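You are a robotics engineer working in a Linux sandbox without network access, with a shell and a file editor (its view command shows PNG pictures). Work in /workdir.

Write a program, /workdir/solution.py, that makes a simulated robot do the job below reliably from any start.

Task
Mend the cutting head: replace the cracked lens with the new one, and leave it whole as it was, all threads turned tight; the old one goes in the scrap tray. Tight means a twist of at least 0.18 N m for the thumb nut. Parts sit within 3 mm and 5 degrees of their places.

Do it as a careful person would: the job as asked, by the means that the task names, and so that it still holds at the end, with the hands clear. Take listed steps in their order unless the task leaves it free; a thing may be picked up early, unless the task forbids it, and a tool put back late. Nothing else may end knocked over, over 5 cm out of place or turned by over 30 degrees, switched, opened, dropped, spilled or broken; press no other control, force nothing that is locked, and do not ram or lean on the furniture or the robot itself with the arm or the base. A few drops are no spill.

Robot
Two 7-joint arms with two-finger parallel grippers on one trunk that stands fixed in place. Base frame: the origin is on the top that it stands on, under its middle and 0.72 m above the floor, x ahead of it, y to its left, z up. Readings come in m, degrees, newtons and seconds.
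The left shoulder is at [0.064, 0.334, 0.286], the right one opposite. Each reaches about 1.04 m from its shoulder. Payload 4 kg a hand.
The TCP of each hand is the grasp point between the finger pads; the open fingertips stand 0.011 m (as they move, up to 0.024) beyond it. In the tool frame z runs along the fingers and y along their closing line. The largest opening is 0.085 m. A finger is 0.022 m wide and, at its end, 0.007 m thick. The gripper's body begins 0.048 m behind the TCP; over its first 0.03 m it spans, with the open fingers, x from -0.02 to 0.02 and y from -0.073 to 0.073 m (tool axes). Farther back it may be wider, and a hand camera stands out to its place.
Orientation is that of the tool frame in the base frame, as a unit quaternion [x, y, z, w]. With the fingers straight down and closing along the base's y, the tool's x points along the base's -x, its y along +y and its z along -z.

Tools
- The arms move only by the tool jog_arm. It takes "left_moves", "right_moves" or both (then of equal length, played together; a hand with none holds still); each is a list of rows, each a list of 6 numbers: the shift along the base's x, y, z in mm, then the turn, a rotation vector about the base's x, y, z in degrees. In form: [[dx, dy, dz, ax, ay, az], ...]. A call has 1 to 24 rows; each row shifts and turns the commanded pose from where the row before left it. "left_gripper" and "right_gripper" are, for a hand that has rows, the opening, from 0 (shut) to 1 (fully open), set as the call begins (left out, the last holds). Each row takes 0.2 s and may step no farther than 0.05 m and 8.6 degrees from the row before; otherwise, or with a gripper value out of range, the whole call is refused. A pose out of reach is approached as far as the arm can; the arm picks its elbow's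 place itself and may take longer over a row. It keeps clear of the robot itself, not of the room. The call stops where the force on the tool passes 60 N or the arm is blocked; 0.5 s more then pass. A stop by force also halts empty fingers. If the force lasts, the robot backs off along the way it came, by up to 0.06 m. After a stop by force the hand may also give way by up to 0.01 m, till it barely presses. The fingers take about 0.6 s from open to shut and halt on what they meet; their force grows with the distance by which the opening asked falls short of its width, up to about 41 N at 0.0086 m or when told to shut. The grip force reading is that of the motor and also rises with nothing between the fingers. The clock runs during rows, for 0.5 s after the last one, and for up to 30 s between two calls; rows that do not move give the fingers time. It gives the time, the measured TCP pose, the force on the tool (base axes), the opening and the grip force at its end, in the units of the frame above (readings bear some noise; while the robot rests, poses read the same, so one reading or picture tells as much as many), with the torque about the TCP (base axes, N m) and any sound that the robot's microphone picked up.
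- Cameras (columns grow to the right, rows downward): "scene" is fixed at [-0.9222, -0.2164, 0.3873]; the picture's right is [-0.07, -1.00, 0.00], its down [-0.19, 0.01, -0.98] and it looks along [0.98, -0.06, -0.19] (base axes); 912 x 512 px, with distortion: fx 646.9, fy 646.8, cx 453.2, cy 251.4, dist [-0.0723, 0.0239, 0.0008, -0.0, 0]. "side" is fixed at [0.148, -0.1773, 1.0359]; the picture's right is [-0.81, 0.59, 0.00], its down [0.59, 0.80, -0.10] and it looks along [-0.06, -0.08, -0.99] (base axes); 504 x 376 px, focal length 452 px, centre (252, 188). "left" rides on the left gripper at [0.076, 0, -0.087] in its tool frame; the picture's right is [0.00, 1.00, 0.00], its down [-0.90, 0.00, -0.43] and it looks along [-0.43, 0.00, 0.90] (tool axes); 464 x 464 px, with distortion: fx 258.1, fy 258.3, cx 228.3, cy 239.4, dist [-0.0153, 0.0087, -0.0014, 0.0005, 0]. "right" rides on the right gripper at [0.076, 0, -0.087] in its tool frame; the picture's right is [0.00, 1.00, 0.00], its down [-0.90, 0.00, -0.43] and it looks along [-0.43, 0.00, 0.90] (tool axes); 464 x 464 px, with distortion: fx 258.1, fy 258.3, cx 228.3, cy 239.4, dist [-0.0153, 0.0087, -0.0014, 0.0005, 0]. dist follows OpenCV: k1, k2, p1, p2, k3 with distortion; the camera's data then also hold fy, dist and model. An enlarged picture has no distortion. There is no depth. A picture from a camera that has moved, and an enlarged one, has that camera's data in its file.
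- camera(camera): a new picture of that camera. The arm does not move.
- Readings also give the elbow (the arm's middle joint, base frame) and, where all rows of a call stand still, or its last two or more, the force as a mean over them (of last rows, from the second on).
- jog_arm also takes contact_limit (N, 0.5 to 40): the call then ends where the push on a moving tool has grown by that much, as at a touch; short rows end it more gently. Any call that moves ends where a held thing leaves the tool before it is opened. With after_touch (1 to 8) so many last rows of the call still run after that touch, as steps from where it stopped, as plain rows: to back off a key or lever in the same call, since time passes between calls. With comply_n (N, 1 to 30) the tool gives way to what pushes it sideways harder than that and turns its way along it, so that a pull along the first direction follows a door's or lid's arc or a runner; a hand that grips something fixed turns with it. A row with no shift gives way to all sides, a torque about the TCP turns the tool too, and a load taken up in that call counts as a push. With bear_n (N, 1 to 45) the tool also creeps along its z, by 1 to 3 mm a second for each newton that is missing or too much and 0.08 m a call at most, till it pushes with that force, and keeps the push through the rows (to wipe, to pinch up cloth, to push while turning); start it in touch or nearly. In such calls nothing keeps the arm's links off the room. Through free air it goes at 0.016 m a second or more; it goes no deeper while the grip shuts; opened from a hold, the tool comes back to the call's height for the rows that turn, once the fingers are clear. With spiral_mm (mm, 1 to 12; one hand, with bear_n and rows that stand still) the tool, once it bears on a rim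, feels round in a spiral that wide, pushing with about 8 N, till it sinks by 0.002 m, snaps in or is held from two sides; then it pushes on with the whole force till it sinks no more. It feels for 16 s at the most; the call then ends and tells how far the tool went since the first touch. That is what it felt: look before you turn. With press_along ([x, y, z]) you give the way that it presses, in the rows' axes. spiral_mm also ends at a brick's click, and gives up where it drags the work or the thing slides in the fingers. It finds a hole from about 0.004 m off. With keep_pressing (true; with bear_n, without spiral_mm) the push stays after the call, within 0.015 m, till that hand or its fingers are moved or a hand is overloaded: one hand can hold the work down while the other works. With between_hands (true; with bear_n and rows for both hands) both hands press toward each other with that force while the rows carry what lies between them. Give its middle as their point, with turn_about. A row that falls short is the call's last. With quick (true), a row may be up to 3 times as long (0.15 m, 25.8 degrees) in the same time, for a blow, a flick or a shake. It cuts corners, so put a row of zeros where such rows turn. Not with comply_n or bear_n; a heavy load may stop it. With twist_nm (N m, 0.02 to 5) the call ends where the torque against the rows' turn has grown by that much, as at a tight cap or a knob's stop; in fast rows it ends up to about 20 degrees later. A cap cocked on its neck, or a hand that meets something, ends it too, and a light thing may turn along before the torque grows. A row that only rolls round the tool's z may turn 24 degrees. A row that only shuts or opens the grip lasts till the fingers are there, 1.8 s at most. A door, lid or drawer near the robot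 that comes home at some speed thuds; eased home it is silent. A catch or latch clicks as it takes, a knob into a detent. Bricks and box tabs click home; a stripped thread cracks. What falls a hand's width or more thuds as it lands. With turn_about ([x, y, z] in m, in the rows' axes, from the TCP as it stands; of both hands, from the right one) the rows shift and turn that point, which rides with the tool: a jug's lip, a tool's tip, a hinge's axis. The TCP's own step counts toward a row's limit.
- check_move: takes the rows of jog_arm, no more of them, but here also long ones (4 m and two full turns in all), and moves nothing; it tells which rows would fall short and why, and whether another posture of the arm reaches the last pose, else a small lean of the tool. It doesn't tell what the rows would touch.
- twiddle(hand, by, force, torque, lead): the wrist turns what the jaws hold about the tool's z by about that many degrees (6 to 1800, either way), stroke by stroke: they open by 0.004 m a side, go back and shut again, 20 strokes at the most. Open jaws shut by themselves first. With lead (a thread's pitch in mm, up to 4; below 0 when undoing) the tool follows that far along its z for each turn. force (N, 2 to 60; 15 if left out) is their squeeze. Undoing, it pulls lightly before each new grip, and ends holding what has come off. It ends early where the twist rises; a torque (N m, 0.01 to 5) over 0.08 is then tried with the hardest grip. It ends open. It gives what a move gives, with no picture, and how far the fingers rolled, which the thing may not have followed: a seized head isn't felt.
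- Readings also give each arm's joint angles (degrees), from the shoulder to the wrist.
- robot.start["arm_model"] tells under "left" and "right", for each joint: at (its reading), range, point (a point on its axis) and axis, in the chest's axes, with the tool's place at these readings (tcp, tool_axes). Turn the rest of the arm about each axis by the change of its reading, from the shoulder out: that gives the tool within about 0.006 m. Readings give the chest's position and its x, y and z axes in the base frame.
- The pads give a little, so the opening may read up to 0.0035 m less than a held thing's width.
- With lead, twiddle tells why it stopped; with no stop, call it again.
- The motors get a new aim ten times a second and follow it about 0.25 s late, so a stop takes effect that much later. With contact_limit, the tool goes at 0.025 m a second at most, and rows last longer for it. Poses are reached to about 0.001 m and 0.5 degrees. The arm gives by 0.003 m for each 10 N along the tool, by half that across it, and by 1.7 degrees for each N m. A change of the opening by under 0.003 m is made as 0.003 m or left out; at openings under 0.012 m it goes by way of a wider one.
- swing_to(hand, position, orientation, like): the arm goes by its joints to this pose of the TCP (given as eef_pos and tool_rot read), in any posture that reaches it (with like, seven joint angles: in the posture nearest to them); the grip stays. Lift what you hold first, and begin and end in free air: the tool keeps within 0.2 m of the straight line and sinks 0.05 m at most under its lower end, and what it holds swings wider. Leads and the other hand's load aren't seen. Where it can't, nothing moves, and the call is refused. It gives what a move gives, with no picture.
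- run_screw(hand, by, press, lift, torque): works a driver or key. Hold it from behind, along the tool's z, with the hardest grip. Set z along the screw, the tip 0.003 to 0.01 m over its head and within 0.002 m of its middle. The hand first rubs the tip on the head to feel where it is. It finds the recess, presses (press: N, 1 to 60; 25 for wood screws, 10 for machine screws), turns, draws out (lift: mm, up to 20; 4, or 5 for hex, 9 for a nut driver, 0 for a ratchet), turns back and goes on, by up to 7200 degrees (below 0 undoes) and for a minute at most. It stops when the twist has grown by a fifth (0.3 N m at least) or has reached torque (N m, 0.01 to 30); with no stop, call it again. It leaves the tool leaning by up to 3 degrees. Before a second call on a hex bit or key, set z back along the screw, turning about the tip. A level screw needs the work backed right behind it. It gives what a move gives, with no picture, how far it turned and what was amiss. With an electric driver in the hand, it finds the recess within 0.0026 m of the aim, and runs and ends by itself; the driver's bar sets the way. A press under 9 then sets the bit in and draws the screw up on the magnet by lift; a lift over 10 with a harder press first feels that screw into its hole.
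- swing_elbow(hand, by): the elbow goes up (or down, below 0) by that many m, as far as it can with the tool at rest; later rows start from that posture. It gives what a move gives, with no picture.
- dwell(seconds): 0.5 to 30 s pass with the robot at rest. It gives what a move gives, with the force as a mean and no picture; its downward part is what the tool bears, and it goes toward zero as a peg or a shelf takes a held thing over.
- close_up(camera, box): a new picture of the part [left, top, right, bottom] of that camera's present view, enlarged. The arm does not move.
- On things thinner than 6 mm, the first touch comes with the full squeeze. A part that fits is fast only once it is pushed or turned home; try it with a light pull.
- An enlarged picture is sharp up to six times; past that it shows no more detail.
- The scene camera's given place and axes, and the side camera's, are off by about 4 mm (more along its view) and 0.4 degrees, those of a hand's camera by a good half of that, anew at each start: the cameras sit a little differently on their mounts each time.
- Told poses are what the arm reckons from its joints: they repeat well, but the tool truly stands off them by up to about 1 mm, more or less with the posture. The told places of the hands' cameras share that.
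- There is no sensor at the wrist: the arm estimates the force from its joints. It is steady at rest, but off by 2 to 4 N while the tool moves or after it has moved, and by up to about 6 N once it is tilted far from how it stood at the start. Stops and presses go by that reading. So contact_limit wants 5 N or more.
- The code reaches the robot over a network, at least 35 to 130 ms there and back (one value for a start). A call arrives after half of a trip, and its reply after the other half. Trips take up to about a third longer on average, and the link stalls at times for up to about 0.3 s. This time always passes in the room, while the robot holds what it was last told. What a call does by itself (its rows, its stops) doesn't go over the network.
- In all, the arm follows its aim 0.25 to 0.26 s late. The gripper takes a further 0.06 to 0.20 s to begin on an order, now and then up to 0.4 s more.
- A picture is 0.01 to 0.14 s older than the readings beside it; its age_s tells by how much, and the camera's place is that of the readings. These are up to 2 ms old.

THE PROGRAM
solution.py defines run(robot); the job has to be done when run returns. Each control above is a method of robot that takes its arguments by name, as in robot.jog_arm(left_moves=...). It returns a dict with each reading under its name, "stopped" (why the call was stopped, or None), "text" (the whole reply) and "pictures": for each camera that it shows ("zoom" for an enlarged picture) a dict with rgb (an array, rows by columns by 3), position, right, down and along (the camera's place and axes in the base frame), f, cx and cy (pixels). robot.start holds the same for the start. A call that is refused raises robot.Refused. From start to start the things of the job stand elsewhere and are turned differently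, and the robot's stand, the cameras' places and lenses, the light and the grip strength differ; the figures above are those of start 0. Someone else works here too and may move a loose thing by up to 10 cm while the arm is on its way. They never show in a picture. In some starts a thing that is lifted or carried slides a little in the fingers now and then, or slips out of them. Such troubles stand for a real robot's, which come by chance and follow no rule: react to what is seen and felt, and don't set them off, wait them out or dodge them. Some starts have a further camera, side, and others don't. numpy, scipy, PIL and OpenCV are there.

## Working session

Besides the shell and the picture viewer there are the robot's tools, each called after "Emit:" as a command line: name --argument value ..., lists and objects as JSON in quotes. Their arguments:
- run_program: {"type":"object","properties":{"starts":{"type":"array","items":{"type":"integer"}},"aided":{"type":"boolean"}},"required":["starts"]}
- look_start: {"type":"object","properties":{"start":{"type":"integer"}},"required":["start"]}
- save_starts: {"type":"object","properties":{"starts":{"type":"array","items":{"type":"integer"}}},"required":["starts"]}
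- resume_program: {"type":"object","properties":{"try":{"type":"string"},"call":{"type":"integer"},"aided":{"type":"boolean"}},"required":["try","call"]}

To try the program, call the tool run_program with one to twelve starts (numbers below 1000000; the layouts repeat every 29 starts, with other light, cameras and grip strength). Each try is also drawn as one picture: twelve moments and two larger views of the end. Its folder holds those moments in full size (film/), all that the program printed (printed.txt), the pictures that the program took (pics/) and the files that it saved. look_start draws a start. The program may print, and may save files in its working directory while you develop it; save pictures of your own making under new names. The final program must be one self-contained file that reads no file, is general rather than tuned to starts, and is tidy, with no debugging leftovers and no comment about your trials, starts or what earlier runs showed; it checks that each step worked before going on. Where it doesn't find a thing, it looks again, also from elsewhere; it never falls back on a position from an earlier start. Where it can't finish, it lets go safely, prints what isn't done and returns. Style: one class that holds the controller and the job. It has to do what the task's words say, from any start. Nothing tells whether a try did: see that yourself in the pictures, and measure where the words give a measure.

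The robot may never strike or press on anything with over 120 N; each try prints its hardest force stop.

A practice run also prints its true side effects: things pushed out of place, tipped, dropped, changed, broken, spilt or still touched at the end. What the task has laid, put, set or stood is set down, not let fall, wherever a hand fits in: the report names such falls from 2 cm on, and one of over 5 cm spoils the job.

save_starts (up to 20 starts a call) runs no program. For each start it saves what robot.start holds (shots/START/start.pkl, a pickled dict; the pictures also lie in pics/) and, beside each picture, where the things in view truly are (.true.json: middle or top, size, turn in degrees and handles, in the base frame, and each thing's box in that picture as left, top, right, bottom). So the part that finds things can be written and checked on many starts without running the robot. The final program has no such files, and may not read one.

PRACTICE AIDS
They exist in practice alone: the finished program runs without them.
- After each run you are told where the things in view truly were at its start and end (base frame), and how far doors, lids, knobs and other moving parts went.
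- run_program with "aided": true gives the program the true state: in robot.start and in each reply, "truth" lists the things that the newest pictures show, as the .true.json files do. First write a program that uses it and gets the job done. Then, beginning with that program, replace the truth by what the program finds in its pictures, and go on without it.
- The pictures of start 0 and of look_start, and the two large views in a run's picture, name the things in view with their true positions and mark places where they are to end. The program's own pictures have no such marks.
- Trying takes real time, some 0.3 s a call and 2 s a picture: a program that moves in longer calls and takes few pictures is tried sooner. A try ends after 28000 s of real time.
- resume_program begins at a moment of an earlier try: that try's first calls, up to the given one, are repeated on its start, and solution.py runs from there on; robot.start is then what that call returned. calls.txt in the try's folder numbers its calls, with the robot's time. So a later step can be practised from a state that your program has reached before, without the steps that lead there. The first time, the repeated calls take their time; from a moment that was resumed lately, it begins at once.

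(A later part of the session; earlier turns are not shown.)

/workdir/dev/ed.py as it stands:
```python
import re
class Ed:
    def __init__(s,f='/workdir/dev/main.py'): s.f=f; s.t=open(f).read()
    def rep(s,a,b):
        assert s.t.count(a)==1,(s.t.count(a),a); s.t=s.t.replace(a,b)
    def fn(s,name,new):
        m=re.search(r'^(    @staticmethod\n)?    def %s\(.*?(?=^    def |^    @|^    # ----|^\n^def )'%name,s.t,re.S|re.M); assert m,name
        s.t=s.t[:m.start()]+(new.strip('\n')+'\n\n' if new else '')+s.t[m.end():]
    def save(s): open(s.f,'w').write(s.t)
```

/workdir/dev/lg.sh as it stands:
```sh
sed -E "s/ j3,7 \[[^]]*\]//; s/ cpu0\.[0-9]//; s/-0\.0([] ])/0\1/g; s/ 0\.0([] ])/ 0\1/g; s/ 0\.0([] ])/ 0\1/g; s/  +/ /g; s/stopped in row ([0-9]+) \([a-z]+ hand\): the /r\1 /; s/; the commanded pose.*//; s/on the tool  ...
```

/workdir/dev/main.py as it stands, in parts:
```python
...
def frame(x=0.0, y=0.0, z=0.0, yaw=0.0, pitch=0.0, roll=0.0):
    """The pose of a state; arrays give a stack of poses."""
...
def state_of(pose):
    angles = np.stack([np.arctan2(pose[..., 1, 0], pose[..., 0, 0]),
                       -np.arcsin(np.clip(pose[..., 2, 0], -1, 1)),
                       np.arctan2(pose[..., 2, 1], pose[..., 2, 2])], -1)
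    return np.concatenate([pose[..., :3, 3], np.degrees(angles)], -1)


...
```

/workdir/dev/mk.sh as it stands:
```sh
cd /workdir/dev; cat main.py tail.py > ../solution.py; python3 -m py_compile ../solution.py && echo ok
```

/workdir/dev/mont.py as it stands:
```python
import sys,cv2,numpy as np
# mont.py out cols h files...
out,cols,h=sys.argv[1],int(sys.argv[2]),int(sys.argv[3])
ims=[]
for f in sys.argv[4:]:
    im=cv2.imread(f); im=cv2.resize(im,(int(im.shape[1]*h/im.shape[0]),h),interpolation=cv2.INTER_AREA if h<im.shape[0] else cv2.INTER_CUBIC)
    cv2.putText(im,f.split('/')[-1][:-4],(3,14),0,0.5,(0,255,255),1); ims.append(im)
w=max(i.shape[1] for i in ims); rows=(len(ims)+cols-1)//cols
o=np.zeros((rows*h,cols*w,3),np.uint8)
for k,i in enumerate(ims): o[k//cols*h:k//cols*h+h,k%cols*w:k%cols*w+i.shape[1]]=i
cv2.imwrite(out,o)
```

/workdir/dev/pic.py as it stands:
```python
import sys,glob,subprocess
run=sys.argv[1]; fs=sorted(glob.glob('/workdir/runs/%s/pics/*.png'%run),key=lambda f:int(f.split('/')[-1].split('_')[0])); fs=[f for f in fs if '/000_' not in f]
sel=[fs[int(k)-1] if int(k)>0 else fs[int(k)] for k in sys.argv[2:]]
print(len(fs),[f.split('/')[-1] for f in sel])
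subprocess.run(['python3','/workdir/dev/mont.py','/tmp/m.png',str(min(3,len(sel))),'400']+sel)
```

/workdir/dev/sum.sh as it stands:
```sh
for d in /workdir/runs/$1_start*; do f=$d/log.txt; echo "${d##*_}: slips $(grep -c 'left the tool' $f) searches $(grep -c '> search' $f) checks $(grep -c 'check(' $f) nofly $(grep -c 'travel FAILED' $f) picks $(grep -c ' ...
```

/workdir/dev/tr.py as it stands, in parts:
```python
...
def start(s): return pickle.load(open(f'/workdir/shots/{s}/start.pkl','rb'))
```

```bash
cd /workdir; python3 - <<'EOF'
import re,glob,numpy as np
R=[]
for d in sorted(glob.glob('runs/01[3456]_*')):
    log=open(d+'/log.txt').read()
    for g in re.finditer(r'#(\d+) \d+s \w turn<(\w+) \[(.*?)\]',log):
        s=np.array(g.group(3).split(),float); t=np.hypot(s[4],s[5])
        if 0.4<t<4: R.append((round(t,2),d[5:],g.group(1),g.group(2),s[4:].tolist()))
R.sort(); print(len(R)); 
for r in R[-25:]: print(r)
EOF
head -c 1500 runs/016_start119/calls.txt
```

```text
566
(np.float64(1.02), '013_start27', '46', 'unscrew', [1.0, -0.2])
(np.float64(1.02), '015_start25', '467', 'screw', [0.2, -1.0])
(np.float64(1.03), '013_start27', '87', 'unscrew', [0.9, -0.5])
(np.float64(1.03), '015_start25', '470', 'regrip', [0.5, -0.9])
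(np.float64(1.04), '013_start13', '760', 'screw', [-1.0, -0.3])
(np.float64(1.04), '013_start13', '768', 'screw', [-1.0, 0.3])
(np.float64(1.04), '015_start25', '455', 'screw', [0.3, -1.0])
(np.float64(1.04), '015_start25', '461', 'screw', [0.3, -1.0])
(np.float64(1.08), '015_start25', '464', 'regrip', [0.4, -1.0])
(np.float64(1.12), '013_start13', '761', 'screw', [-1.1, -0.2])
(np.float64(1.14), '013_start13', '202', 'unscrew', [0.9, -0.7])
(np.float64(1.17), '013_start27', '106', 'unscrew', [1.0, -0.6])
(np.float64(1.17), '013_start27', '112', 'unscrew', [1.0, -0.6])
(np.float64(1.17), '013_start27', '118', 'unscrew', [1.0, -0.6])
(np.float64(1.17), '013_start27', '125', 'unscrew', [1.1, -0.4])
(np.float64(1.17), '013_start27', '137', 'unscrew', [1.1, -0.4])
(np.float64(1.21), '013_start27', '100', 'unscrew', [1.1, -0.5])
(np.float64(1.21), '013_start27', '74', 'unscrew', [1.1, -0.5])
(np.float64(1.21), '013_start27', '80', 'unscrew', [1.1, -0.5])
(np.float64(1.21), '013_start27', '93', 'unscrew', [1.1, -0.5])
(np.float64(1.25), '013_start13', '484', 'regrip', [-0.6, -1.1])
(np.float64(1.26), '013_start27', '131', 'unscrew', [1.2, -0.4])
(np.float64(1.26), '013_start27', '61', 'unscrew', [1.2, -0.4])
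(np.float64(1.26), '013_start27', '67', 'unscrew', [1.2, -0.4])
(np.float64(1.39), '013_start27', '55', 'unscrew', [1.3, -0.5])
1 0.8 s jog_arm
2 1.6 s jog_arm
3 6.8 s jog_arm
4 6.8 s camera
5 11.0 s close_up
6 12.8 s camera
7 15.9 s close_up
8 17.5 s close_up
9 19.9 s jog_arm
10 20.0 s camera
11 20.2 s camera
12 24.4 s jog_arm
13 24.4 s camera
14 24.7 s camera
15 27.2 s jog_arm
16 32.6 s swing_to
17 33.8 s jog_arm
18 34.1 s check_move
19 38.7 s jog_arm
20 38.7 s camera
21 38.9 s close_up
22 39.2 s check_move
23 42.1 s jog_arm
24 42.2 s camera
25 42.4 s close_up
26 42.6 s check_move
27 45.2 s jog_arm
28 45.2 s camera
29 45.4 s close_up
30 45.8 s check_move
31 51.0 s jog_arm
32 51.8 s jog_arm
33 53.6 s jog_arm
34 55.2 s jog_arm
35 55.3 s check_move
36 56.7 s jog_arm
37 58.5 s jog_arm
38 58.5 s check_move
39 60.5 s jog_arm
40 61.6 s jog_arm
41 61.7 s check_move
42 63.6 s jog_arm
43 65.0 s jog_arm
44 65.1 s check_move
45 67.0 s jog_arm
46 67.8 s jog_arm
47 69.0 s jog_arm
48 69.0 s check_move
49 71.0 s jog_arm
50 72.1 s jog_arm
51 72.2 s check_move
52 74.1 s jog_arm
53 75.1 s jog_arm
54 75.1 s check_move
55 77.1 s jog_arm
56 78.1 s jog_arm
57 78.1 s check_move
58 80.1 s jog_arm
59 80.8 s jog_arm
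60 81.8 s jog_arm
61 81.8 s check_move
62 83.8 s jog_arm
63 84.8 s jog_arm
64 84.8 s check_move
65 87.1 s jog_arm
66 88.1 s jog_arm
67 88.2 s check_move
68 90.2 s jog_arm
69 91.3 s jog_arm
70 91.4 s check_move
71 93.3 s jog_arm
72 94.5 s jog_arm
73 94.6 s check_move
74 96.5 s jog_arm
75 97.5 s jog_arm
76 97.5 s check_move
77 99.5 s jog_arm
78 100.5 s jog_arm
79 100.5 s check_move
80 102.5 s jog_arm
81 103.4 s jog_
```

```bash
cd /workdir/dev; cat > e_.py <<'EOF'
from ed import Ed
e=Ed()
e.rep("""        upright = abs(state_of(self.grasp)[4]) < 1
        axis = start[:2] if upright else (frame(*start) @ np.linalg.inv(self.grasp))[:2, 3]
        count = 1 + int(abs(yaw - start[3]) / (rate if upright else 8))
""","""        axis = (frame(*start) @ np.linalg.inv(self.grasp))[:2, 3]
        if np.linalg.norm(axis - start[:2]) < 0.0008 and np.hypot(*start[4:]) < 0.8:
            axis = start[:2]
        else:
            rate = 8
        count = 1 + int(abs(yaw - start[3]) / rate)
""")
e.save()
EOF
python3 e_.py; sh mk.sh; cp main.py main_017.py; python3 -c "import ast;ast.parse(open('/workdir/solution.py').read())"
```

```text
ok
```

Emit:
run_program --starts '[117,119,128,129,130,131,132,133,134,135,136,144]' --aided true

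```text
start 117: the program ran to its end; ended at 1091 s after 789 calls; force stops 0; side effects: none; picture: runs/017_start117/film.png
truly, at the start (base frame, m): new lens middle [0.344, 0.281, 0.006], turned -144.0 degrees; spacer plate middle [0.22, 0.37, 0.053], turned 90.0 degrees; window cell middle [0.22, 0.37, 0.064], turned 90.0 degrees; nozzle block middle [0.22, 0.37, 0.086], turned 90.0 degrees; thumb nut middle [0.22, 0.336, 0.101], turned 90.0 degrees; thumb nut middle [0.22, 0.404, 0.101], turned 90.0 degrees; cracked lens middle [0.22, 0.37, 0.042], turned 90.0 degrees; scrap top [0.172, 0.508, 0.004], turned 115.0 degrees; red lead middle [0.32, -0.118, 0.003]; purple lead middle [0.24, -0.118, 0.003]; scrap tray middle [0.172, 0.508, 0.015], turned 115.0 degrees; blue lead middle [0.16, -0.118, 0.003]; red plug middle [0.341, -0.226, 0.006], turned 180.0 degrees; red plug middle [0.299, -0.226, 0.006], turned 180.0 degrees; purple plug middle [0.261, -0.229, 0.006], turned 180.0 degrees
truly, at the end (base frame, m): new lens middle [0.22, 0.369, 0.042], turned -90.0 degrees; spacer plate middle [0.22, 0.371, 0.053], turned 90.0 degrees; window cell middle [0.22, 0.37, 0.064], turned 90.0 degrees; nozzle block middle [0.22, 0.37, 0.086], turned 90.0 degrees; thumb nut middle [0.22, 0.336, 0.101], turned 113.0 degrees; thumb nut middle [0.22, 0.404, 0.101], turned 49.0 degrees; cracked lens middle [0.171, 0.509, 0.01], turned 85.0 degrees; scrap top [0.172, 0.508, 0.004], turned 115.0 degrees; leaflet middle [-0.145, 0.445, 0.133], turned 94.0 degrees; red plug middle [0.341, -0.226, 0.006], turned 180.0 degrees; red plug middle [0.299, -0.226, 0.006], turned 180.0 degrees; purple plug middle [0.261, -0.229, 0.006], turned 180.0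 degrees; purple plug middle [0.219, -0.229, 0.006], turned 180.0 degrees; red lead middle [0.32, -0.118, 0.003]; blue plug middle [0.181, -0.228, 0.007], turned 180.0 degrees; purple lead middle [0.24, -0.118, 0.003]
The cutting head is mended.

start 119: the program ran to its end; ended at 930 s after 760 calls; force stops 0; side effects: none; picture: runs/017_start119/film.png
truly, at the start (base frame, m): new lens middle [0.218, -0.094, 0.006], turned -64.0 degrees; spacer plate middle [0.177, -0.276, 0.053], turned -45.0 degrees; window cell middle [0.177, -0.276, 0.064], turned -45.0 degrees; nozzle block middle [0.177, -0.276, 0.086], turned -45.0 degrees; thumb nut middle [0.153, -0.252, 0.101], turned -45.0 degrees; thumb nut middle [0.201, -0.3, 0.101], turned -45.0 degrees; cracked lens middle [0.177, -0.276, 0.042], turned -45.0 degrees; scrap top [0.32, -0.275, 0.004], turned -56.0 degrees; leaflet middle [0.447, -0.071, 0.133], turned -48.0 degrees; scrap tray middle [0.32, -0.275, 0.015], turned -56.0 degrees
truly, at the end (base frame, m): new lens middle [0.177, -0.276, 0.042], turned -45.0 degrees; spacer plate middle [0.177, -0.276, 0.053], turned -45.0 degrees; window cell middle [0.177, -0.276, 0.064], turned -45.0 degrees; nozzle block middle [0.177, -0.275, 0.086], turned -45.0 degrees; thumb nut middle [0.153, -0.252, 0.101], turned -92.0 degrees; thumb nut middle [0.201, -0.3, 0.101], turned 156.0 degrees; cracked lens middle [0.319, -0.278, 0.01], turned -56.0 degrees; scrap top [0.32, -0.275, 0.004], turned -56.0 degrees
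The cutting head is mended.

start 128: the program ran to its end; ended at 537 s after 398 calls; force stops 0; side effects: none; picture: runs/017_start128/film.png
truly, at the start (base frame, m): new lens middle [0.017, -0.181, 0.006], turned -14.0 degrees; spacer plate middle [0.177, -0.276, 0.053], turned -45.0 degrees; window cell middle [0.177, -0.276, 0.064], turned -45.0 degrees; nozzle block middle [0.177, -0.276, 0.086], turned -45.0 degrees; thumb nut middle [0.153, -0.252, 0.101], turned -45.0 degrees; thumb nut middle [0.201, -0.3, 0.101], turned -45.0 degrees; cracked lens middle [0.177, -0.276, 0.042], turned -45.0 degrees; scrap top [0.274, -0.5, 0.004], turned -69.0 degrees; leaflet middle [0.434, -0.159, 0.133], turned -58.0 degrees; scrap tray middle [0.274, -0.5, 0.015], turned -69.0 degrees
truly, at the end (base frame, m): new lens middle [0.178, -0.276, 0.042], turned -45.0 degrees; spacer plate middle [0.172, -0.284, 0.094], turned -29.0 degrees; window cell middle [0.112, -0.138, 0.006], turned -75.0 degrees; nozzle block middle [0.312, -0.301, 0.017], turned -75.0 degrees; thumb nut middle [0.25, -0.2, 0.018], turned -177.0 degrees; thumb nut middle [0.187, -0.149, 0.018], turned -146.0 degrees; cracked lens middle [0.269, -0.49, 0.01], turned 111.0 degrees; scrap top [0.274, -0.5, 0.004], turned -69.0 degrees
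Not done: the spacer plate is not on the head; the window cell is not on the head; the nozzle block is not on the head; the first thumb nut is not on the head; the second thumb nut is not on the head; the first thumb nut is not tightened; the second thumb nut is not tightened.

start 129: the program ran to its end; ended at 941 s after 747 calls; force stops 0; side effects: none; picture: runs/017_start129/film.png
truly, at the start (base frame, m): new lens middle [0.042, -0.184, 0.006], turned 2.0 degrees; spacer plate middle [0.177, -0.276, 0.053], turned -45.0 degrees; window cell middle [0.177, -0.276, 0.064], turned -45.0 degrees; nozzle block middle [0.177, -0.276, 0.086], turned -45.0 degrees; thumb nut middle [0.153, -0.252, 0.101], turned -45.0 degrees; thumb nut middle [0.201, -0.3, 0.101], turned -45.0 degrees; cracked lens middle [0.177, -0.276, 0.042], turned -45.0 degrees; scrap top [0.292, -0.442, 0.004], turned -34.0 degrees; leaflet middle [0.422, -0.183, 0.133], turned -60.0 degrees; scrap tray middle [0.292, -0.442, 0.015], turned -34.0 degrees
truly, at the end (base frame, m): new lens middle [0.176, -0.276, 0.042], turned 135.0 degrees; spacer plate middle [0.177, -0.276, 0.053], turned -45.0 degrees; window cell middle [0.176, -0.276, 0.064], turned -45.0 degrees; nozzle block middle [0.177, -0.276, 0.086], turned -45.0 degrees; thumb nut middle [0.153, -0.252, 0.101], turned -90.0 degrees; thumb nut middle [0.201, -0.3, 0.101], turned -108.0 degrees; cracked lens middle [0.29, -0.444, 0.01], turned 117.0 degrees; scrap top [0.292, -0.442, 0.004], turned -34.0 degrees
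The cutting head is mended.

start 130: the program ran to its end; ended at 953 s after 782 calls; force stops 0; side effects: none; picture: runs/017_start130/film.png
truly, at the start (base frame, m): new lens middle [0.087, -0.168, 0.006], turned -4.0 degrees; spacer plate middle [0.177, -0.276, 0.053], turned -45.0 degrees; window cell middle [0.177, -0.276, 0.064], turned -45.0 degrees; nozzle block middle [0.177, -0.276, 0.086], turned -45.0 degrees; thumb nut middle [0.153, -0.252, 0.101], turned -45.0 degrees; thumb nut middle [0.201, -0.3, 0.101], turned -45.0 degrees; cracked lens middle [0.177, -0.276, 0.042], turned -45.0 degrees; scrap top [0.356, -0.445, 0.004], turned -25.0 degrees; leaflet middle [0.408, -0.027, 0.133], turned -46.0 degrees; scrap tray middle [0.356, -0.445, 0.015], turned -25.0 degrees
truly, at the end (base frame, m): new lens middle [0.177, -0.276, 0.042], turned -45.0 degrees; spacer plate middle [0.177, -0.276, 0.053], turned -45.0 degrees; window cell middle [0.177, -0.276, 0.064], turned -45.0 degrees; nozzle block middle [0.177, -0.276, 0.086], turned -45.0 degrees; thumb nut middle [0.153, -0.252, 0.101], turned -92.0 degrees; thumb nut middle [0.201, -0.3, 0.101], turned -139.0 degrees; cracked lens middle [0.346, -0.438, 0.01], turned 126.0 degrees; scrap top [0.356, -0.445, 0.004], turned -25.0 degrees; leaflet middle [0.408, -0.027, 0.133], turned -46.0 degrees
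The cutting head is mended.

start 131: the program ran to its end; ended at 942 s after 753 calls; force stops 0; side effects: none; picture: runs/017_start131/film.png
truly, at the start (base frame, m): new lens middle [0.1, -0.173, 0.006], turned 6.0 degrees; spacer plate middle [0.177, -0.276, 0.053], turned -45.0 degrees; window cell middle [0.177, -0.276, 0.064], turned -45.0 degrees; nozzle block middle [0.177, -0.276, 0.086], turned -45.0 degrees; thumb nut middle [0.153, -0.252, 0.101], turned -45.0 degrees; thumb nut middle [0.201, -0.3, 0.101], turned -45.0 degrees; cracked lens middle [0.177, -0.276, 0.042], turned -45.0 degrees; scrap top [0.351, -0.405, 0.004], turned -57.0 degrees; leaflet middle [0.385, -0.045, 0.133], turned -52.0 degrees; scrap tray middle [0.351, -0.405, 0.015], turned -57.0 degrees
truly, at the end (base frame, m): new lens middle [0.176, -0.276, 0.042], turned 135.0 degrees; spacer plate middle [0.177, -0.276, 0.053], turned -45.0 degrees; window cell middle [0.177, -0.276, 0.064], turned -45.0 degrees; nozzle block middle [0.177, -0.276, 0.086], turned -45.0 degrees; thumb nut middle [0.153, -0.252, 0.101], turned -91.0 degrees; thumb nut middle [0.201, -0.3, 0.101], turned -135.0 degrees; cracked lens middle [0.351, -0.402, 0.01], turned -56.0 degrees; scrap top [0.351, -0.405, 0.004], turned -57.0 degrees; leaflet middle [0.385, -0.045, 0.133], turned -52.0 degrees
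The cutting head is mended.

start 132: the program ran to its end; ended at 922 s after 747 calls; force stops 0; side effects: none; picture: runs/017_start132/film.png
truly, at the start (base frame, m): new lens middle [0.305, -0.254, 0.006], turned 173.0 degrees; spacer plate middle [0.177, -0.276, 0.053], turned -45.0 degrees; window cell middle [0.177, -0.276, 0.064], turned -45.0 degrees; nozzle block middle [0.177, -0.276, 0.086], turned -45.0 degrees; thumb nut middle [0.153, -0.252, 0.101], turned -45.0 degrees; thumb nut middle [0.201, -0.3, 0.101], turned -45.0 degrees; cracked lens middle [0.177, -0.276, 0.042], turned -45.0 degrees; scrap top [0.337, -0.44, 0.004], turned -18.0 degrees; leaflet middle [0.479, -0.104, 0.133], turned -45.0 degrees; scrap tray middle [0.337, -0.44, 0.015], turned -18.0 degrees
truly, at the end (base frame, m): new lens middle [0.177, -0.276, 0.042], turned 135.0 degrees; spacer plate middle [0.177, -0.276, 0.053], turned -45.0 degrees; window cell middle [0.178, -0.276, 0.064], turned -45.0 degrees; nozzle block middle [0.177, -0.276, 0.086], turned -45.0 degrees; thumb nut middle [0.153, -0.252, 0.101], turned -86.0 degrees; thumb nut middle [0.201, -0.3, 0.101], turned -157.0 degrees; cracked lens middle [0.325, -0.435, 0.01], turned 132.0 degrees; scrap top [0.337, -0.44, 0.004], turned -18.0 degrees
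The cutting head is mended.

start 133: the program ran to its end; ended at 994 s after 791 calls; force stops 0; side effects: none; picture: runs/017_start133/film.png
truly, at the start (base frame, m): new lens middle [0.162, -0.37, 0.006], turned -173.0 degrees; spacer plate middle [0.177, -0.276, 0.053], turned -45.0 degrees; window cell middle [0.177, -0.276, 0.064], turned -45.0 degrees; nozzle block middle [0.177, -0.276, 0.086], turned -45.0 degrees; thumb nut middle [0.153, -0.252, 0.101], turned -45.0 degrees; thumb nut middle [0.201, -0.3, 0.101], turned -45.0 degrees; cracked lens middle [0.177, -0.276, 0.042], turned -45.0 degrees; scrap top [0.269, -0.481, 0.004], turned -57.0 degrees; scrap tray middle [0.269, -0.481, 0.015], turned -57.0 degrees; leaflet middle [0.37, -0.158, 0.133], turned -32.0 degrees
truly, at the end (base frame, m): new lens middle [0.177, -0.276, 0.042], turned 135.0 degrees; spacer plate middle [0.177, -0.276, 0.053], turned -45.0 degrees; window cell middle [0.177, -0.276, 0.064], turned -45.0 degrees; nozzle block middle [0.177, -0.276, 0.086], turned -45.0 degrees; thumb nut middle [0.153, -0.252, 0.101], turned -108.0 degrees; thumb nut middle [0.201, -0.3, 0.101], turned -96.0 degrees; cracked lens middle [0.267, -0.481, 0.01], turned 123.0 degrees; scrap top [0.269, -0.481, 0.004], turned -57.0 degrees
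The cutting head is mended.

start 134: the program ran to its end; ended at 717 s after 593 calls; force stops 0; side effects: none; picture: runs/017_start134/film.png
truly, at the start (base frame, m): new lens middle [0.258, -0.326, 0.006], turned -134.0 degrees; spacer plate middle [0.177, -0.276, 0.053], turned -45.0 degrees; window cell middle [0.177, -0.276, 0.064], turned -45.0 degrees; nozzle block middle [0.177, -0.276, 0.086], turned -45.0 degrees; thumb nut middle [0.153, -0.252, 0.101], turned -45.0 degrees; thumb nut middle [0.201, -0.3, 0.101], turned -45.0 degrees; cracked lens middle [0.177, -0.276, 0.042], turned -45.0 degrees; scrap top [0.352, -0.437, 0.004], turned -19.0 degrees; leaflet middle [0.359, -0.055, 0.133], turned -56.0 degrees; scrap tray middle [0.352, -0.437, 0.015], turned -19.0 degrees
truly, at the end (base frame, m): new lens middle [0.176, -0.275, 0.042], turned 135.0 degrees; spacer plate middle [0.177, -0.276, 0.053], turned -45.0 degrees; window cell middle [0.177, -0.275, 0.064], turned -45.0 degrees; nozzle block middle [0.208, -0.147, 0.013], turned -109.0 degrees; thumb nut middle [0.238, -0.188, 0.018], turned -176.0 degrees; thumb nut middle [0.268, -0.116, 0.013], turned -145.0 degrees; cracked lens middle [0.34, -0.431, 0.01], turned 131.0 degrees; scrap top [0.352, -0.437, 0.004], turned -19.0 degrees; leaflet middle [0.359, -0.055, 0.133], turned -56.0 degrees
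Not done: the nozzle block is not on the head; the first thumb nut is not on the head; the second thumb nut is not on the head; the first thumb nut is not tightened; the second thumb nut is not tightened.

start 135: the program ran to its end; ended at 977 s after 774 calls; force stops 0; side effects: none; picture: runs/017_start135/film.png
truly, at the start (base frame, m): new lens middle [0.236, -0.2, 0.006], turned -46.0 degrees; spacer plate middle [0.177, -0.276, 0.053], turned -45.0 degrees; window cell middle [0.177, -0.276, 0.064], turned -45.0 degrees; nozzle block middle [0.177, -0.276, 0.086], turned -45.0 degrees; thumb nut middle [0.153, -0.252, 0.101], turned -45.0 degrees; thumb nut middle [0.201, -0.3, 0.101], turned -45.0 degrees; cracked lens middle [0.177, -0.276, 0.042], turned -45.0 degrees; scrap top [0.305, -0.471, 0.004], turned -56.0 degrees; leaflet middle [0.304, -0.004, 0.133], turned -61.0 degrees; scrap tray middle [0.305, -0.471, 0.015], turned -56.0 degrees
truly, at the end (base frame, m): new lens middle [0.177, -0.276, 0.042], turned -45.0 degrees; spacer plate middle [0.177, -0.276, 0.053], turned -45.0 degrees; window cell middle [0.177, -0.276, 0.064], turned -45.0 degrees; nozzle block middle [0.177, -0.276, 0.086], turned -45.0 degrees; thumb nut middle [0.153, -0.252, 0.101], turned -110.0 degrees; thumb nut middle [0.201, -0.3, 0.101], turned -76.0 degrees; cracked lens middle [0.304, -0.469, 0.01], turned 124.0 degrees; scrap top [0.305, -0.471, 0.004], turned -56.0 degrees; leaflet middle [0.304, -0.004, 0.133], turned -61.0 degrees
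The cutting head is mended.

start 136: the program ran to its end; ended at 817 s after 548 calls; force stops 0; side effects: none; picture: runs/017_start136/film.png
truly, at the start (base frame, m): new lens middle [0.172, 0.205, 0.006], turned -77.0 degrees; spacer plate middle [0.22, 0.32, 0.053], turned 90.0 degrees; window cell middle [0.22, 0.32, 0.064], turned 90.0 degrees; nozzle block middle [0.22, 0.32, 0.086], turned 90.0 degrees; thumb nut middle [0.22, 0.286, 0.101], turned 90.0 degrees; thumb nut middle [0.22, 0.354, 0.101], turned 90.0 degrees; cracked lens middle [0.22, 0.32, 0.042], turned 90.0 degrees; scrap top [0.332, 0.526, 0.004], turned 84.0 degrees; scrap tray middle [0.332, 0.526, 0.015], turned 84.0 degrees; red lead middle [0.32, -0.168, 0.003]; purple lead middle [0.24, -0.168, 0.003]; blue lead middle [0.16, -0.168, 0.003]; red plug middle [0.341, -0.276, 0.006], turned 180.0 degrees; red plug middle [0.299, -0.276, 0.006], turned 180.0 degrees; purple plug middle [0.261, -0.279, 0.006], turned 180.0 degrees
truly, at the end (base frame, m): new lens middle [0.22, 0.32, 0.042], turned -90.0 degrees; spacer plate middle [0.22, 0.321, 0.053], turned 90.0 degrees; window cell middle [0.22, 0.32, 0.064], turned 90.0 degrees; nozzle block middle [0.22, 0.321, 0.086], turned 90.0 degrees; thumb nut middle [0.22, 0.286, 0.101], turned 113.0 degrees; thumb nut middle [0.22, 0.354, 0.101], turned 111.0 degrees; cracked lens middle [0.33, 0.524, 0.01], turned 84.0 degrees; scrap top [0.332, 0.526, 0.004], turned 84.0 degrees; leaflet middle [-0.145, 0.421, 0.133], turned 78.0 degrees; red plug middle [0.341, -0.276, 0.006], turned 180.0 degrees; red plug middle [0.299, -0.276, 0.006], turned 180.0 degrees; purple plug middle [0.261, -0.279, 0.006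], turned 180.0 degrees; red lead middle [0.32, -0.168, 0.003]; purple plug middle [0.219, -0.279, 0.006], turned 180.0 degrees; purple lead middle [0.24, -0.168, 0.003]; blue plug middle [0.181, -0.278, 0.007], turned 180.0 degrees
The cutting head is mended.

start 144: the program ran to its end; ended at 809 s after 591 calls; force stops 0; side effects: none; picture: runs/017_start144/film.png
truly, at the start (base frame, m): new lens middle [0.339, 0.228, 0.006], turned 4.0 degrees; spacer plate middle [0.22, 0.37, 0.053], turned 90.0 degrees; window cell middle [0.22, 0.37, 0.064], turned 90.0 degrees; nozzle block middle [0.22, 0.37, 0.086], turned 90.0 degrees; thumb nut middle [0.22, 0.336, 0.101], turned 90.0 degrees; thumb nut middle [0.22, 0.404, 0.101], turned 90.0 degrees; cracked lens middle [0.22, 0.37, 0.042], turned 90.0 degrees; scrap top [0.106, 0.533, 0.004], turned 62.0 degrees; red lead middle [0.32, -0.118, 0.003]; purple lead middle [0.24, -0.118, 0.003]; red plug middle [0.341, -0.226, 0.006], turned 180.0 degrees; red plug middle [0.299, -0.226, 0.006], turned 180.0 degrees; blue lead middle [0.16, -0.118, 0.003]; purple plug middle [0.261, -0.229, 0.006], turned 180.0 degrees; purple plug middle [0.219, -0.229, 0.006], turned 180.0 degrees; blue plug middle [0.181, -0.228, 0.007], turned 180.0 degrees
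truly, at the end (base frame, m): new lens middle [0.339, 0.228, 0.006], turned 4.0 degrees; spacer plate middle [0.063, 0.151, 0.005], turned 90.0 degrees; window cell middle [0.25, 0.125, 0.006], turned 60.0 degrees; nozzle block middle [0.149, 0.163, 0.017], turned 90.0 degrees; thumb nut middle [0.317, 0.342, 0.018], turned 106.0 degrees; thumb nut middle [0.224, 0.238, 0.018], turned 155.0 degrees; cracked lens middle [0.288, 0.5, 0.006], turned 90.0 degrees; scrap top [0.106, 0.533, 0.004], turned 62.0 degrees; leaflet middle [-0.127, 0.356, 0.133], turned 89.0 degrees; red plug middle [0.341, -0.226, 0.006], turned 180.0 degrees; red plug middle [0.299, -0.226, 0.006], turned 180.0 degrees; purple plug middle [0.261, -0.229, 0.006], turned 180.0 degrees; purple plug middle [0.219, -0.229, 0.006], turned 180.0 degrees; red lead middle [0.32, -0.118, 0.003]; blue plug middle [0.181, -0.228, 0.007], turned 180.0 degrees; purple lead middle [0.24, -0.118, 0.003]
Not done: the new lens is not on the head; the spacer plate is not on the head; the window cell is not on the head; the nozzle block is not on the head; the first thumb nut is not on the head; the second thumb nut is not on the head; the first thumb nut is not tightened; the second thumb nut is not tightened; the cracked lens is not in the scrap tray.
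```

```bash
cd /workdir; sh dev/sum.sh 017; for s in 128 134; do echo == $s; sh dev/lg.sh runs/017_start$s/log.txt | grep "> \|STOP\|Stopped" | cut -c1-170 | tail -14; done
```

```text
start117: slips 0 searches 0 checks 0 nofly 0 picks 12 spiral 1 swings 1 
start119: slips 0 searches 0 checks 0 nofly 0 picks 12 spiral 0 swings 1 
start128: slips 1 searches 2 checks 1 nofly 1 picks 9 spiral 0 swings 1 Stopped: neither hand gets at the spacer plate.
start129: slips 0 searches 0 checks 1 nofly 1 picks 12 spiral 0 swings 1 
start130: slips 1 searches 1 checks 1 nofly 1 picks 12 spiral 0 swings 1 
start131: slips 0 searches 0 checks 0 nofly 0 picks 12 spiral 0 swings 1 
start132: slips 0 searches 0 checks 1 nofly 1 picks 12 spiral 0 swings 1 
start133: slips 0 searches 0 checks 1 nofly 1 picks 13 spiral 0 swings 1 
start134: slips 3 searches 3 checks 2 nofly 2 picks 12 spiral 0 swings 1 Stopped: neither hand gets at the nozzle block.
start135: slips 0 searches 1 checks 1 nofly 1 picks 13 spiral 0 swings 1 
start136: slips 0 searches 0 checks 0 nofly 0 picks 12 spiral 0 swings 1 
start144: slips 0 searches 0 checks 24 nofly 27 picks 20 spiral 0 swings 1 Stopped: the cracked lens would not go to the tray.
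== 128
 > approach spacer plate -> head via head grasp [0.0 0 26.5 0 0 0]
 > locate p27 spacer plate [174.4 -37.1 0 -74.8 0 0] q1.00 TRUE [174 -38] z0 yaw-75 tilt0
 > locate p28 spacer plate [170.5 -34.9 0 -80.7 0 0] q0.00 TRUE [159 55] z0 yaw-75 tilt0
 > pick spacer plate False
 > locate p30 spacer plate [159.1 56.1 0 104.9 0 0] q1.00 TRUE [159 55] z0 yaw-75 tilt0
 > search spacer plate
 > approach spacer plate -> head via head grasp [0.0 0 26.5 0 0 0]
 > locate p31 spacer plate [159.0 55.6 0 -75.1 0 0] q1.00 TRUE [159 55] z0 yaw-75 tilt0
 > pick spacer plate True
#392 527s l follow<travel [177.8 -275.4 136.6 -45.0 0.1 0.1] F [-0.6 1.0 -0.6] T-0.11 w5.3 STOP r19 held thing left the tool
 > put spacer plate head now None
 > locate p32 spacer plate [178.2 -275.7 38.2 135.0 0 0] q0.50 TRUE [172 -284] z81 yaw-29 tilt10
 > search spacer plate
Stopped: neither hand gets at the spacer plate.
== 134
 > locate p136 nozzle block [223.7 9.0 0 124.1 0 0] q0.26 TRUE [208 -147] z-11 yaw-109 tilt126
 > locate p137 nozzle block [415.1 -260.7 0 154.8 0 0] q0.13 TRUE [208 -147] z-11 yaw-109 tilt126
 > locate p138 nozzle block [242.7 -34.9 0 111.4 0 0] q0.23 TRUE [208 -147] z-11 yaw-109 tilt126
 > locate p140 nozzle block [191.3 80.8 0 60.0 0 0] q0.24 TRUE [208 -147] z-11 yaw-109 tilt126
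 > locate p141 nozzle block [81.7 -312.7 15.0 125.0 0 0] q0.04 TRUE [208 -147] z-11 yaw-109 tilt126
 > locate p142 nozzle block [248.0 -39.6 0 124.2 0 0] q0.26 TRUE [208 -147] z-11 yaw-109 tilt126
 > locate p143 nozzle block [205.0 34.3 0 116.3 0 0] q0.26 TRUE [208 -147] z-11 yaw-109 tilt126
 > locate p144 nozzle block [-350.1 -49.0 0 135.4 0 0] q0.22 TRUE [208 -147] z-11 yaw-109 tilt126
 > locate p146 nozzle block [49.1 -297.4 15.0 10.5 0 0] q0.09 TRUE [208 -147] z-11 yaw-109 tilt126
 > locate p147 nozzle block [188.5 53.7 0 104.4 0 0] q0.13 TRUE [208 -147] z-11 yaw-109 tilt126
 > locate p148 nozzle block [60.2 297.0 15.0 16.7 0 0] q0.11 TRUE [208 -147] z-11 yaw-109 tilt126
 > locate p149 nozzle block [-107.5 -224.3 29.8 127.3 -13.2 -57.8] q0.89 TRUE [208 -147] z-11 yaw-109 tilt126
 > search nozzle block cpu61.2
Stopped: neither hand gets at the nozzle block.
```

```bash
cd /workdir; sh dev/lg.sh runs/017_start144/log.txt | grep "> \|STOP\|Stopped" | cut -c1-170 | grep -A50 "approach cracked" | head -60
```

```text
 > approach cracked lens -> tray via tray grasp [-8.0 0 29.9 0 -30.0 0]
 > pick cracked lens True
 > travel FAILED [108.2 525.0 90.6 89.0 -29.8 6.9]
 > travel FAILED [113.8 532.6 93.8 88.7 -35.8 7.4]
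 > fit p25 cracked lens [287.4 499.9 54.8 89.9 -0.2 0.1] q0.87 d[-0.5 0.4 0.1 0.1 0 0] TRUE [287 500] z55 yaw90 tilt0
 > measure_grasp [-7.5 -0.3 29.8 -0.1 -30.0 0]
 > locate p26 cracked lens [287.6 499.9 0 89.9 0 0] q1.00 TRUE [288 500] z0 yaw90 tilt0
 > put cracked lens tray now bench
 > approach cracked lens -> tray via tray grasp [-8.0 0 29.9 0 -30.0 0]
 > locate p27 cracked lens [287.6 499.8 0 89.9 0 0] q1.00 TRUE [288 500] z0 yaw90 tilt0
 > pick cracked lens True
 > travel FAILED [108.2 525.0 90.6 89.0 -29.8 6.9]
 > travel FAILED [113.8 532.6 93.8 88.7 -35.8 7.4]
 > fit p28 cracked lens [288.1 500.2 55.3 89.9 -0.2 -0.3] q0.87 d[-0.4 0.3 -0.3 0.2 0 0] TRUE [288 501] z55 yaw90 tilt0
 > measure_grasp [-7.6 -0.3 30.2 -0.2 -30.0 0]
 > locate p29 cracked lens [287.8 500.4 0 89.9 0 0] q1.00 TRUE [288 501] z0 yaw90 tilt0
 > put cracked lens tray now bench
 > approach cracked lens -> tray via tray grasp [-8.0 0 29.9 0 -30.0 0]
 > locate p30 cracked lens [287.7 500.7 0 89.9 0 0] q1.00 TRUE [288 501] z0 yaw90 tilt0
 > pick cracked lens True
 > travel FAILED [108.2 525.0 90.6 89.0 -29.8 6.9]
 > travel FAILED [113.8 532.6 93.8 88.7 -35.8 7.4]
 > fit p31 cracked lens [287.3 500.1 55.1 89.9 -0.3 -0.4] q0.87 d[-0.1 0.2 0.3 0.1 0 0] TRUE [287 500] z55 yaw90 tilt0
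 > measure_grasp [-8.0 -0.2 29.5 -0.1 -30.0 0]
 > locate p32 cracked lens [288.9 500.8 0 89.9 0 0] q1.00 TRUE [289 501] z0 yaw90 tilt0
 > put cracked lens tray now bench
 > approach cracked lens -> tray via tray grasp [-8.0 0 29.9 0 -30.0 0]
 > locate p33 cracked lens [288.7 500.9 0 89.8 0 0] q1.00 TRUE [289 501] z0 yaw90 tilt0
 > pick cracked lens True
 > travel FAILED [108.2 525.0 90.6 89.0 -29.8 6.9]
 > travel FAILED [113.8 532.6 93.8 88.7 -35.8 7.4]
 > fit p34 cracked lens [287.7 500.1 54.8 89.9 0 0] q0.87 d[0.0 0.4 0.1 0.1 0 0] TRUE [288 501] z55 yaw90 tilt0
 > measure_grasp [-8.0 -0.4 29.8 -0.1 -30.0 0]
 > locate p35 cracked lens [288.0 500.0 0 90.0 0 0] q1.00 TRUE [288 500] z0 yaw90 tilt0
 > put cracked lens tray now bench
 > approach cracked lens -> tray via tray grasp [-8.0 0 29.9 0 -30.0 0]
 > locate p36 cracked lens [288.1 500.0 0 90.0 0 0] q1.00 TRUE [288 500] z0 yaw90 tilt0
 > pick cracked lens True
 > travel FAILED [108.2 525.0 90.6 89.0 -29.8 6.9]
 > travel FAILED [113.8 532.6 93.8 88.7 -35.8 7.4]
 > fit p37 cracked lens [287.3 500.0 55.0 89.9 -0.1 0] q0.86 d[0.4 0.6 -0.6 0.1 0 0] TRUE [288 500] z55 yaw90 tilt0
 > measure_grasp [-8.4 -0.6 30.5 -0.1 -30.0 0]
 > locate p38 cracked lens [287.6 500.7 0 89.9 0 0] q1.00 TRUE [288 501] z0 yaw90 tilt0
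 > put cracked lens tray now bench
 > approach cracked lens -> tray via tray grasp [-8.0 0 29.9 0 -30.0 0]
 > locate p39 cracked lens [287.6 500.9 0 89.9 0 0] q1.00 TRUE [288 501] z0 yaw90 tilt0
 > pick cracked lens True
 > travel FAILED [108.2 525.0 90.6 89.0 -29.8 6.9]
 > travel FAILED [113.8 532.6 93.8 88.7 -35.8 7.4]
 > fit p40 cracked lens [287.0 500.4 54.0 89.9 -0.1 0.1] q0.86 d[0.2 -0.2 0.8 0.1 0 0] TRUE [287 501] z54 yaw90 tilt0
 > measure_grasp [-8.2 0.2 29.1 -0.1 -30.0 0]
 > locate p41 cracked lens [288.0 500.5 0 89.9 0 0] q1.00 TRUE [288 501] z0 yaw90 tilt0
 > put cracked lens tray now bench
 > approach cracked lens -> tray via tray grasp [-8.0 0 29.9 0 -30.0 0]
 > locate p42 cracked lens [288.0 500.4 0 89.9 0 0] q1.00 TRUE [288 501] z0 yaw90 tilt0
 > pick cracked lens True
 > travel FAILED [108.2 525.0 90.6 89.0 -29.8 6.9]
 > travel FAILED [113.8 532.6 93.8 88.7 -35.8 7.4]
 > fit p43 cracked lens [288.0 500.8 54.4 89.9 0 0.1] q0.87 d[0.2 0.1 -0.8 0.2 0 0] TRUE [288 501] z54 yaw90 tilt0
 > measure_grasp [-8.2 0 30.7 -0.2 -30.0 0]
```

```bash
cd /workdir; sh dev/lg.sh runs/017_start134/log.txt | grep "> \|STOP\|Stopped" | cut -c1-170 | grep -v "q0.[0-2]" | tail -42; python3 dev/pic.py 017_start128 31 32; cp /tmp/m.png /tmp/m1.png
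```

```text
 > put cracked lens tray now tray
 > approach new lens -> head via head grasp [-13.7 0 27.6 0 -6.0 0]
 > locate p30 new lens [257.5 -325.8 0 -133.2 0 0] q1.00 TRUE [258 -326] z0 yaw-134 tilt0
 > pick new lens True
 > travel FAILED [166.5 -265.9 137.6 -44.7 -6.0 0]
 > fit p31 new lens [176.7 -276.1 110.0 135.7 -0.1 0.2] q0.87 d[-0.3 -0.3 0 0.2 0 0] TRUE [177 -276] z110 yaw135 tilt0
 > measure_grasp [-13.3 0.3 27.6 -0.2 -6.0 0]
 > locate p32 new lens [175.8 -275.3 35.9 135.5 0 0] q0.99 TRUE [176 -275] z36 yaw135 tilt0
 > put new lens head now head
 > approach spacer plate -> head via head grasp [0.0 0 26.5 0 0 0]
 > locate p33 spacer plate [-12.9 -151.0 0 -104.4 0 0] q1.00 TRUE [-12 -152] z0 yaw-105 tilt0
 > pick spacer plate True
 > fit p34 spacer plate [176.9 -275.0 110.2 -45.1 0.1 -0.1] q0.87 d[0.3 0.1 -0.1 -0.2 0 0] TRUE [177 -275] z110 yaw-45 tilt0
 > measure_grasp [-0.3 -0.1 26.6 0.2 0 0]
 > locate p35 spacer plate [176.5 -275.9 48.2 -44.9 0 0] q0.99 TRUE [177 -276] z48 yaw-45 tilt0
 > put spacer plate head now head
 > approach window cell -> head via head grasp [0.0 0 26.5 0 0 0]
 > locate p36 window cell [149.7 -50.8 0 -74.3 0 0] q1.00 TRUE [150 -51] z0 yaw-75 tilt0
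#415 544s l rise<pick [149.1 -51.5 58.9 -74.3 0 0] F [-0.1 -1.1 -0.7] T-0.01 w0.0 STOP r5 held thing left the tool
 > pick window cell False
 > locate p38 window cell [148.1 -49.9 0 101.8 0 0] q1.00 TRUE [149 -51] z0 yaw-78 tilt0
 > search window cell
 > approach window cell -> head via head grasp [0.0 0 26.5 0 0 0]
 > locate p39 window cell [148.3 -50.2 0 -78.2 0 0] q1.00 TRUE [149 -51] z0 yaw-78 tilt0
 > pick window cell True
 > fit p40 window cell [175.6 -275.0 110.8 -44.7 0 0] q0.88 d[-0.2 -0.1 0.8 0.1 0 0] TRUE [176 -275] z111 yaw-45 tilt0
 > measure_grasp [0.2 0.1 25.7 -0.1 0 0]
 > locate p41 window cell [176.0 -275.0 58.1 -44.6 0 0] q0.99 TRUE [177 -275] z58 yaw-45 tilt0
 > put window cell head now head
 > approach nozzle block -> head via head grasp [0.0 0 26.5 0 0 0]
 > locate p42 nozzle block [73.6 -150.5 0 -105.1 0 0] q0.94 TRUE [75 -151] z0 yaw-105 tilt0
 > pick nozzle block True
#446 581s l follow<travel [139.4 -180.3 136.2 -103.3 -0.1 -0.4] F [0.0 -1.5 0.5] T-0.03 w0.0 STOP r7 held thing left the tool
 > put nozzle block head now None
 > locate p63 nozzle block [387.9 -233.4 0 124.2 0 0] q0.35 TRUE [208 -147] z-11 yaw-109 tilt126
 > locate p64 nozzle block [218.5 16.6 0 124.1 0 0] q0.32 TRUE [208 -147] z-11 yaw-109 tilt126
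 > locate p70 nozzle block [245.1 -35.0 0 124.2 0 0] q0.30 TRUE [208 -147] z-11 yaw-109 tilt126
 > locate p116 nozzle block [426.4 260.5 0 135.2 0 0] q0.31 TRUE [208 -147] z-11 yaw-109 tilt126
 > locate p134 nozzle block [383.0 -226.2 0 124.2 0 0] q0.37 TRUE [208 -147] z-11 yaw-109 tilt126
 > locate p149 nozzle block [-107.5 -224.3 29.8 127.3 -13.2 -57.8] q0.89 TRUE [208 -147] z-11 yaw-109 tilt126
 > search nozzle block cpu61.2
Stopped: neither hand gets at the nozzle block.
32 ['428_zoom.png', '439_zoom.png']
```

View /tmp/m1.png

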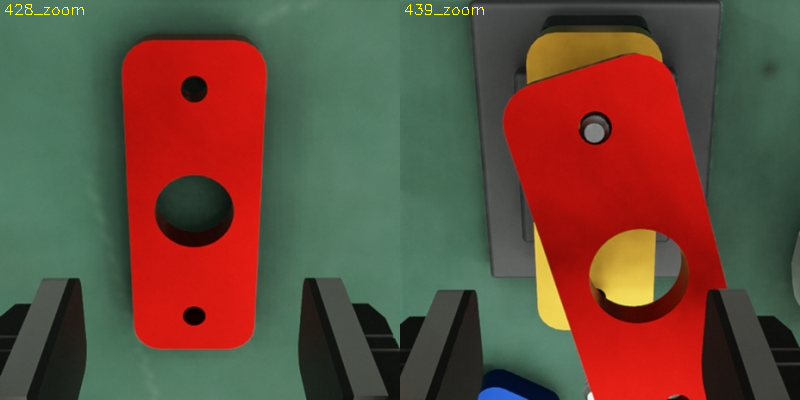

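```bash
cd /workdir; sh dev/lg.sh runs/017_start134/log.txt | grep -A32 "put nozzle block head" | cut -c1-150; python3 dev/pic.py 017_start134 42 43 44 45 46 47
```

```text
 > put nozzle block head now None
 > locate p44 nozzle block [331.2 -152.8 0 123.9 0 0] q0.29 TRUE [208 -147] z-11 yaw-109 tilt126
 > locate p45 nozzle block [228.7 9.9 0 85.3 0 0] q0.14 TRUE [208 -147] z-11 yaw-109 tilt126
 > locate p46 nozzle block [-24.6 -18.8 15.0 120.9 0 0] q0.10 TRUE [208 -147] z-11 yaw-109 tilt126
 > locate p47 nozzle block [309.3 -119.3 0 110.7 0 0] q0.18 TRUE [208 -147] z-11 yaw-109 tilt126
 > locate p48 nozzle block [60.4 -292.3 15.0 177.1 0 0] q0.00 TRUE [208 -147] z-11 yaw-109 tilt126
#455 588s l follow<travel [98.9 -180.0 199.9 -6.0 0.1 0] F [0.4 -1.4 0.7] T-0.08 w44.4 
 > locate p50 nozzle block [242.9 -26.6 0 119.0 0 0] q0.14 TRUE [208 -147] z-11 yaw-109 tilt126
 > locate p51 nozzle block [83.6 -312.6 15.0 125.5 0 0] q0.06 TRUE [208 -147] z-11 yaw-109 tilt126
 > locate p52 nozzle block [217.3 16.9 0 124.2 0 0] q0.26 TRUE [208 -147] z-11 yaw-109 tilt126
 > locate p53 nozzle block [-98.0 -328.3 0 40.6 0 0] q0.06 TRUE [208 -147] z-11 yaw-109 tilt126
 > locate p54 nozzle block [-146.0 -201.3 0 42.7 0 0] q0.04 TRUE [208 -147] z-11 yaw-109 tilt126
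#463 592s l follow<travel [139.0 -140.7 200.4 -81.4 -0.2 0.1] F [-1.3 -1.0 0] T-0.05 w44.4 
 > locate p56 nozzle block [45.1 -299.5 15.0 10.3 0 0] q0.07 TRUE [208 -147] z-11 yaw-109 tilt126
 > locate p57 nozzle block [347.3 -174.3 0 124.0 0 0] q0.26 TRUE [208 -147] z-11 yaw-109 tilt126
 > locate p58 nozzle block [301.9 -107.2 0 124.0 0 0] q0.26 TRUE [208 -147] z-11 yaw-109 tilt126
 > locate p59 nozzle block [251.6 -32.3 0 114.6 0 0] q0.25 TRUE [208 -147] z-11 yaw-109 tilt126
 > locate p60 nozzle block [275.7 -68.5 0 124.1 0 0] q0.28 TRUE [208 -147] z-11 yaw-109 tilt126
#471 598s l follow<travel [179.6 -140.1 199.9 -156.3 -0.1 -0.2] F [-1.7 -2.0 0.6] T-0.01 w44.4 
 > locate p62 nozzle block [194.3 52.3 0 124.1 0 0] q0.26 TRUE [208 -147] z-11 yaw-109 tilt126
 > locate p63 nozzle block [387.9 -233.4 0 124.2 0 0] q0.35 TRUE [208 -147] z-11 yaw-109 tilt126
 > locate p64 nozzle block [218.5 16.6 0 124.1 0 0] q0.32 TRUE [208 -147] z-11 yaw-109 tilt126
 > locate p65 nozzle block [418.2 -262.2 0 154.0 0 0] q0.06 TRUE [208 -147] z-11 yaw-109 tilt126
 > locate p66 nozzle block [249.3 -28.9 0 124.0 0 0] q0.29 TRUE [208 -147] z-11 yaw-109 tilt126
#479 604s l follow<travel [59.6 -180.8 328.8 -6.0 -0.1 -0.2] F [-0.3 -1.9 0.8] T-0.06 w44.4 
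 > locate p68 nozzle block [188.9 75.9 0 60.1 0 0] q0.21 TRUE [208 -147] z-11 yaw-109 tilt126
 > locate p69 nozzle block [82.0 -311.0 15.0 126.6 0 0] q0.05 TRUE [208 -147] z-11 yaw-109 tilt126
 > locate p70 nozzle block [245.1 -35.0 0 124.2 0 0] q0.30 TRUE [208 -147] z-11 yaw-109 tilt126
 > locate p71 nozzle block [202.2 30.1 0 122.2 0 0] q0.22 TRUE [208 -147] z-11 yaw-109 tilt126
 > locate p72 nozzle block [-347.4 -50.9 0 135.4 0 0] q0.23 TRUE [208 -147] z-11 yaw-109 tilt126
#487 611s l follow<travel [139.8 -99.6 329.7 -81.4 0.2 0] F [0.6 -1.5 0.8] T-0.16 w44.4 
 > locate p74 nozzle block [52.2 -296.0 15.0 7.7 0 0] q0.08 TRUE [208 -147] z-11 yaw-109 tilt126
 > locate p75 nozzle block [50.3 293.4 15.0 128.0 0 0] q0.13 TRUE [208 -147] z-11 yaw-109 tilt126
149 ['487_zoom.png', '495_left.png', '496_zoom.png', '497_zoom.png', '498_zoom.png', '499_zoom.png']
```

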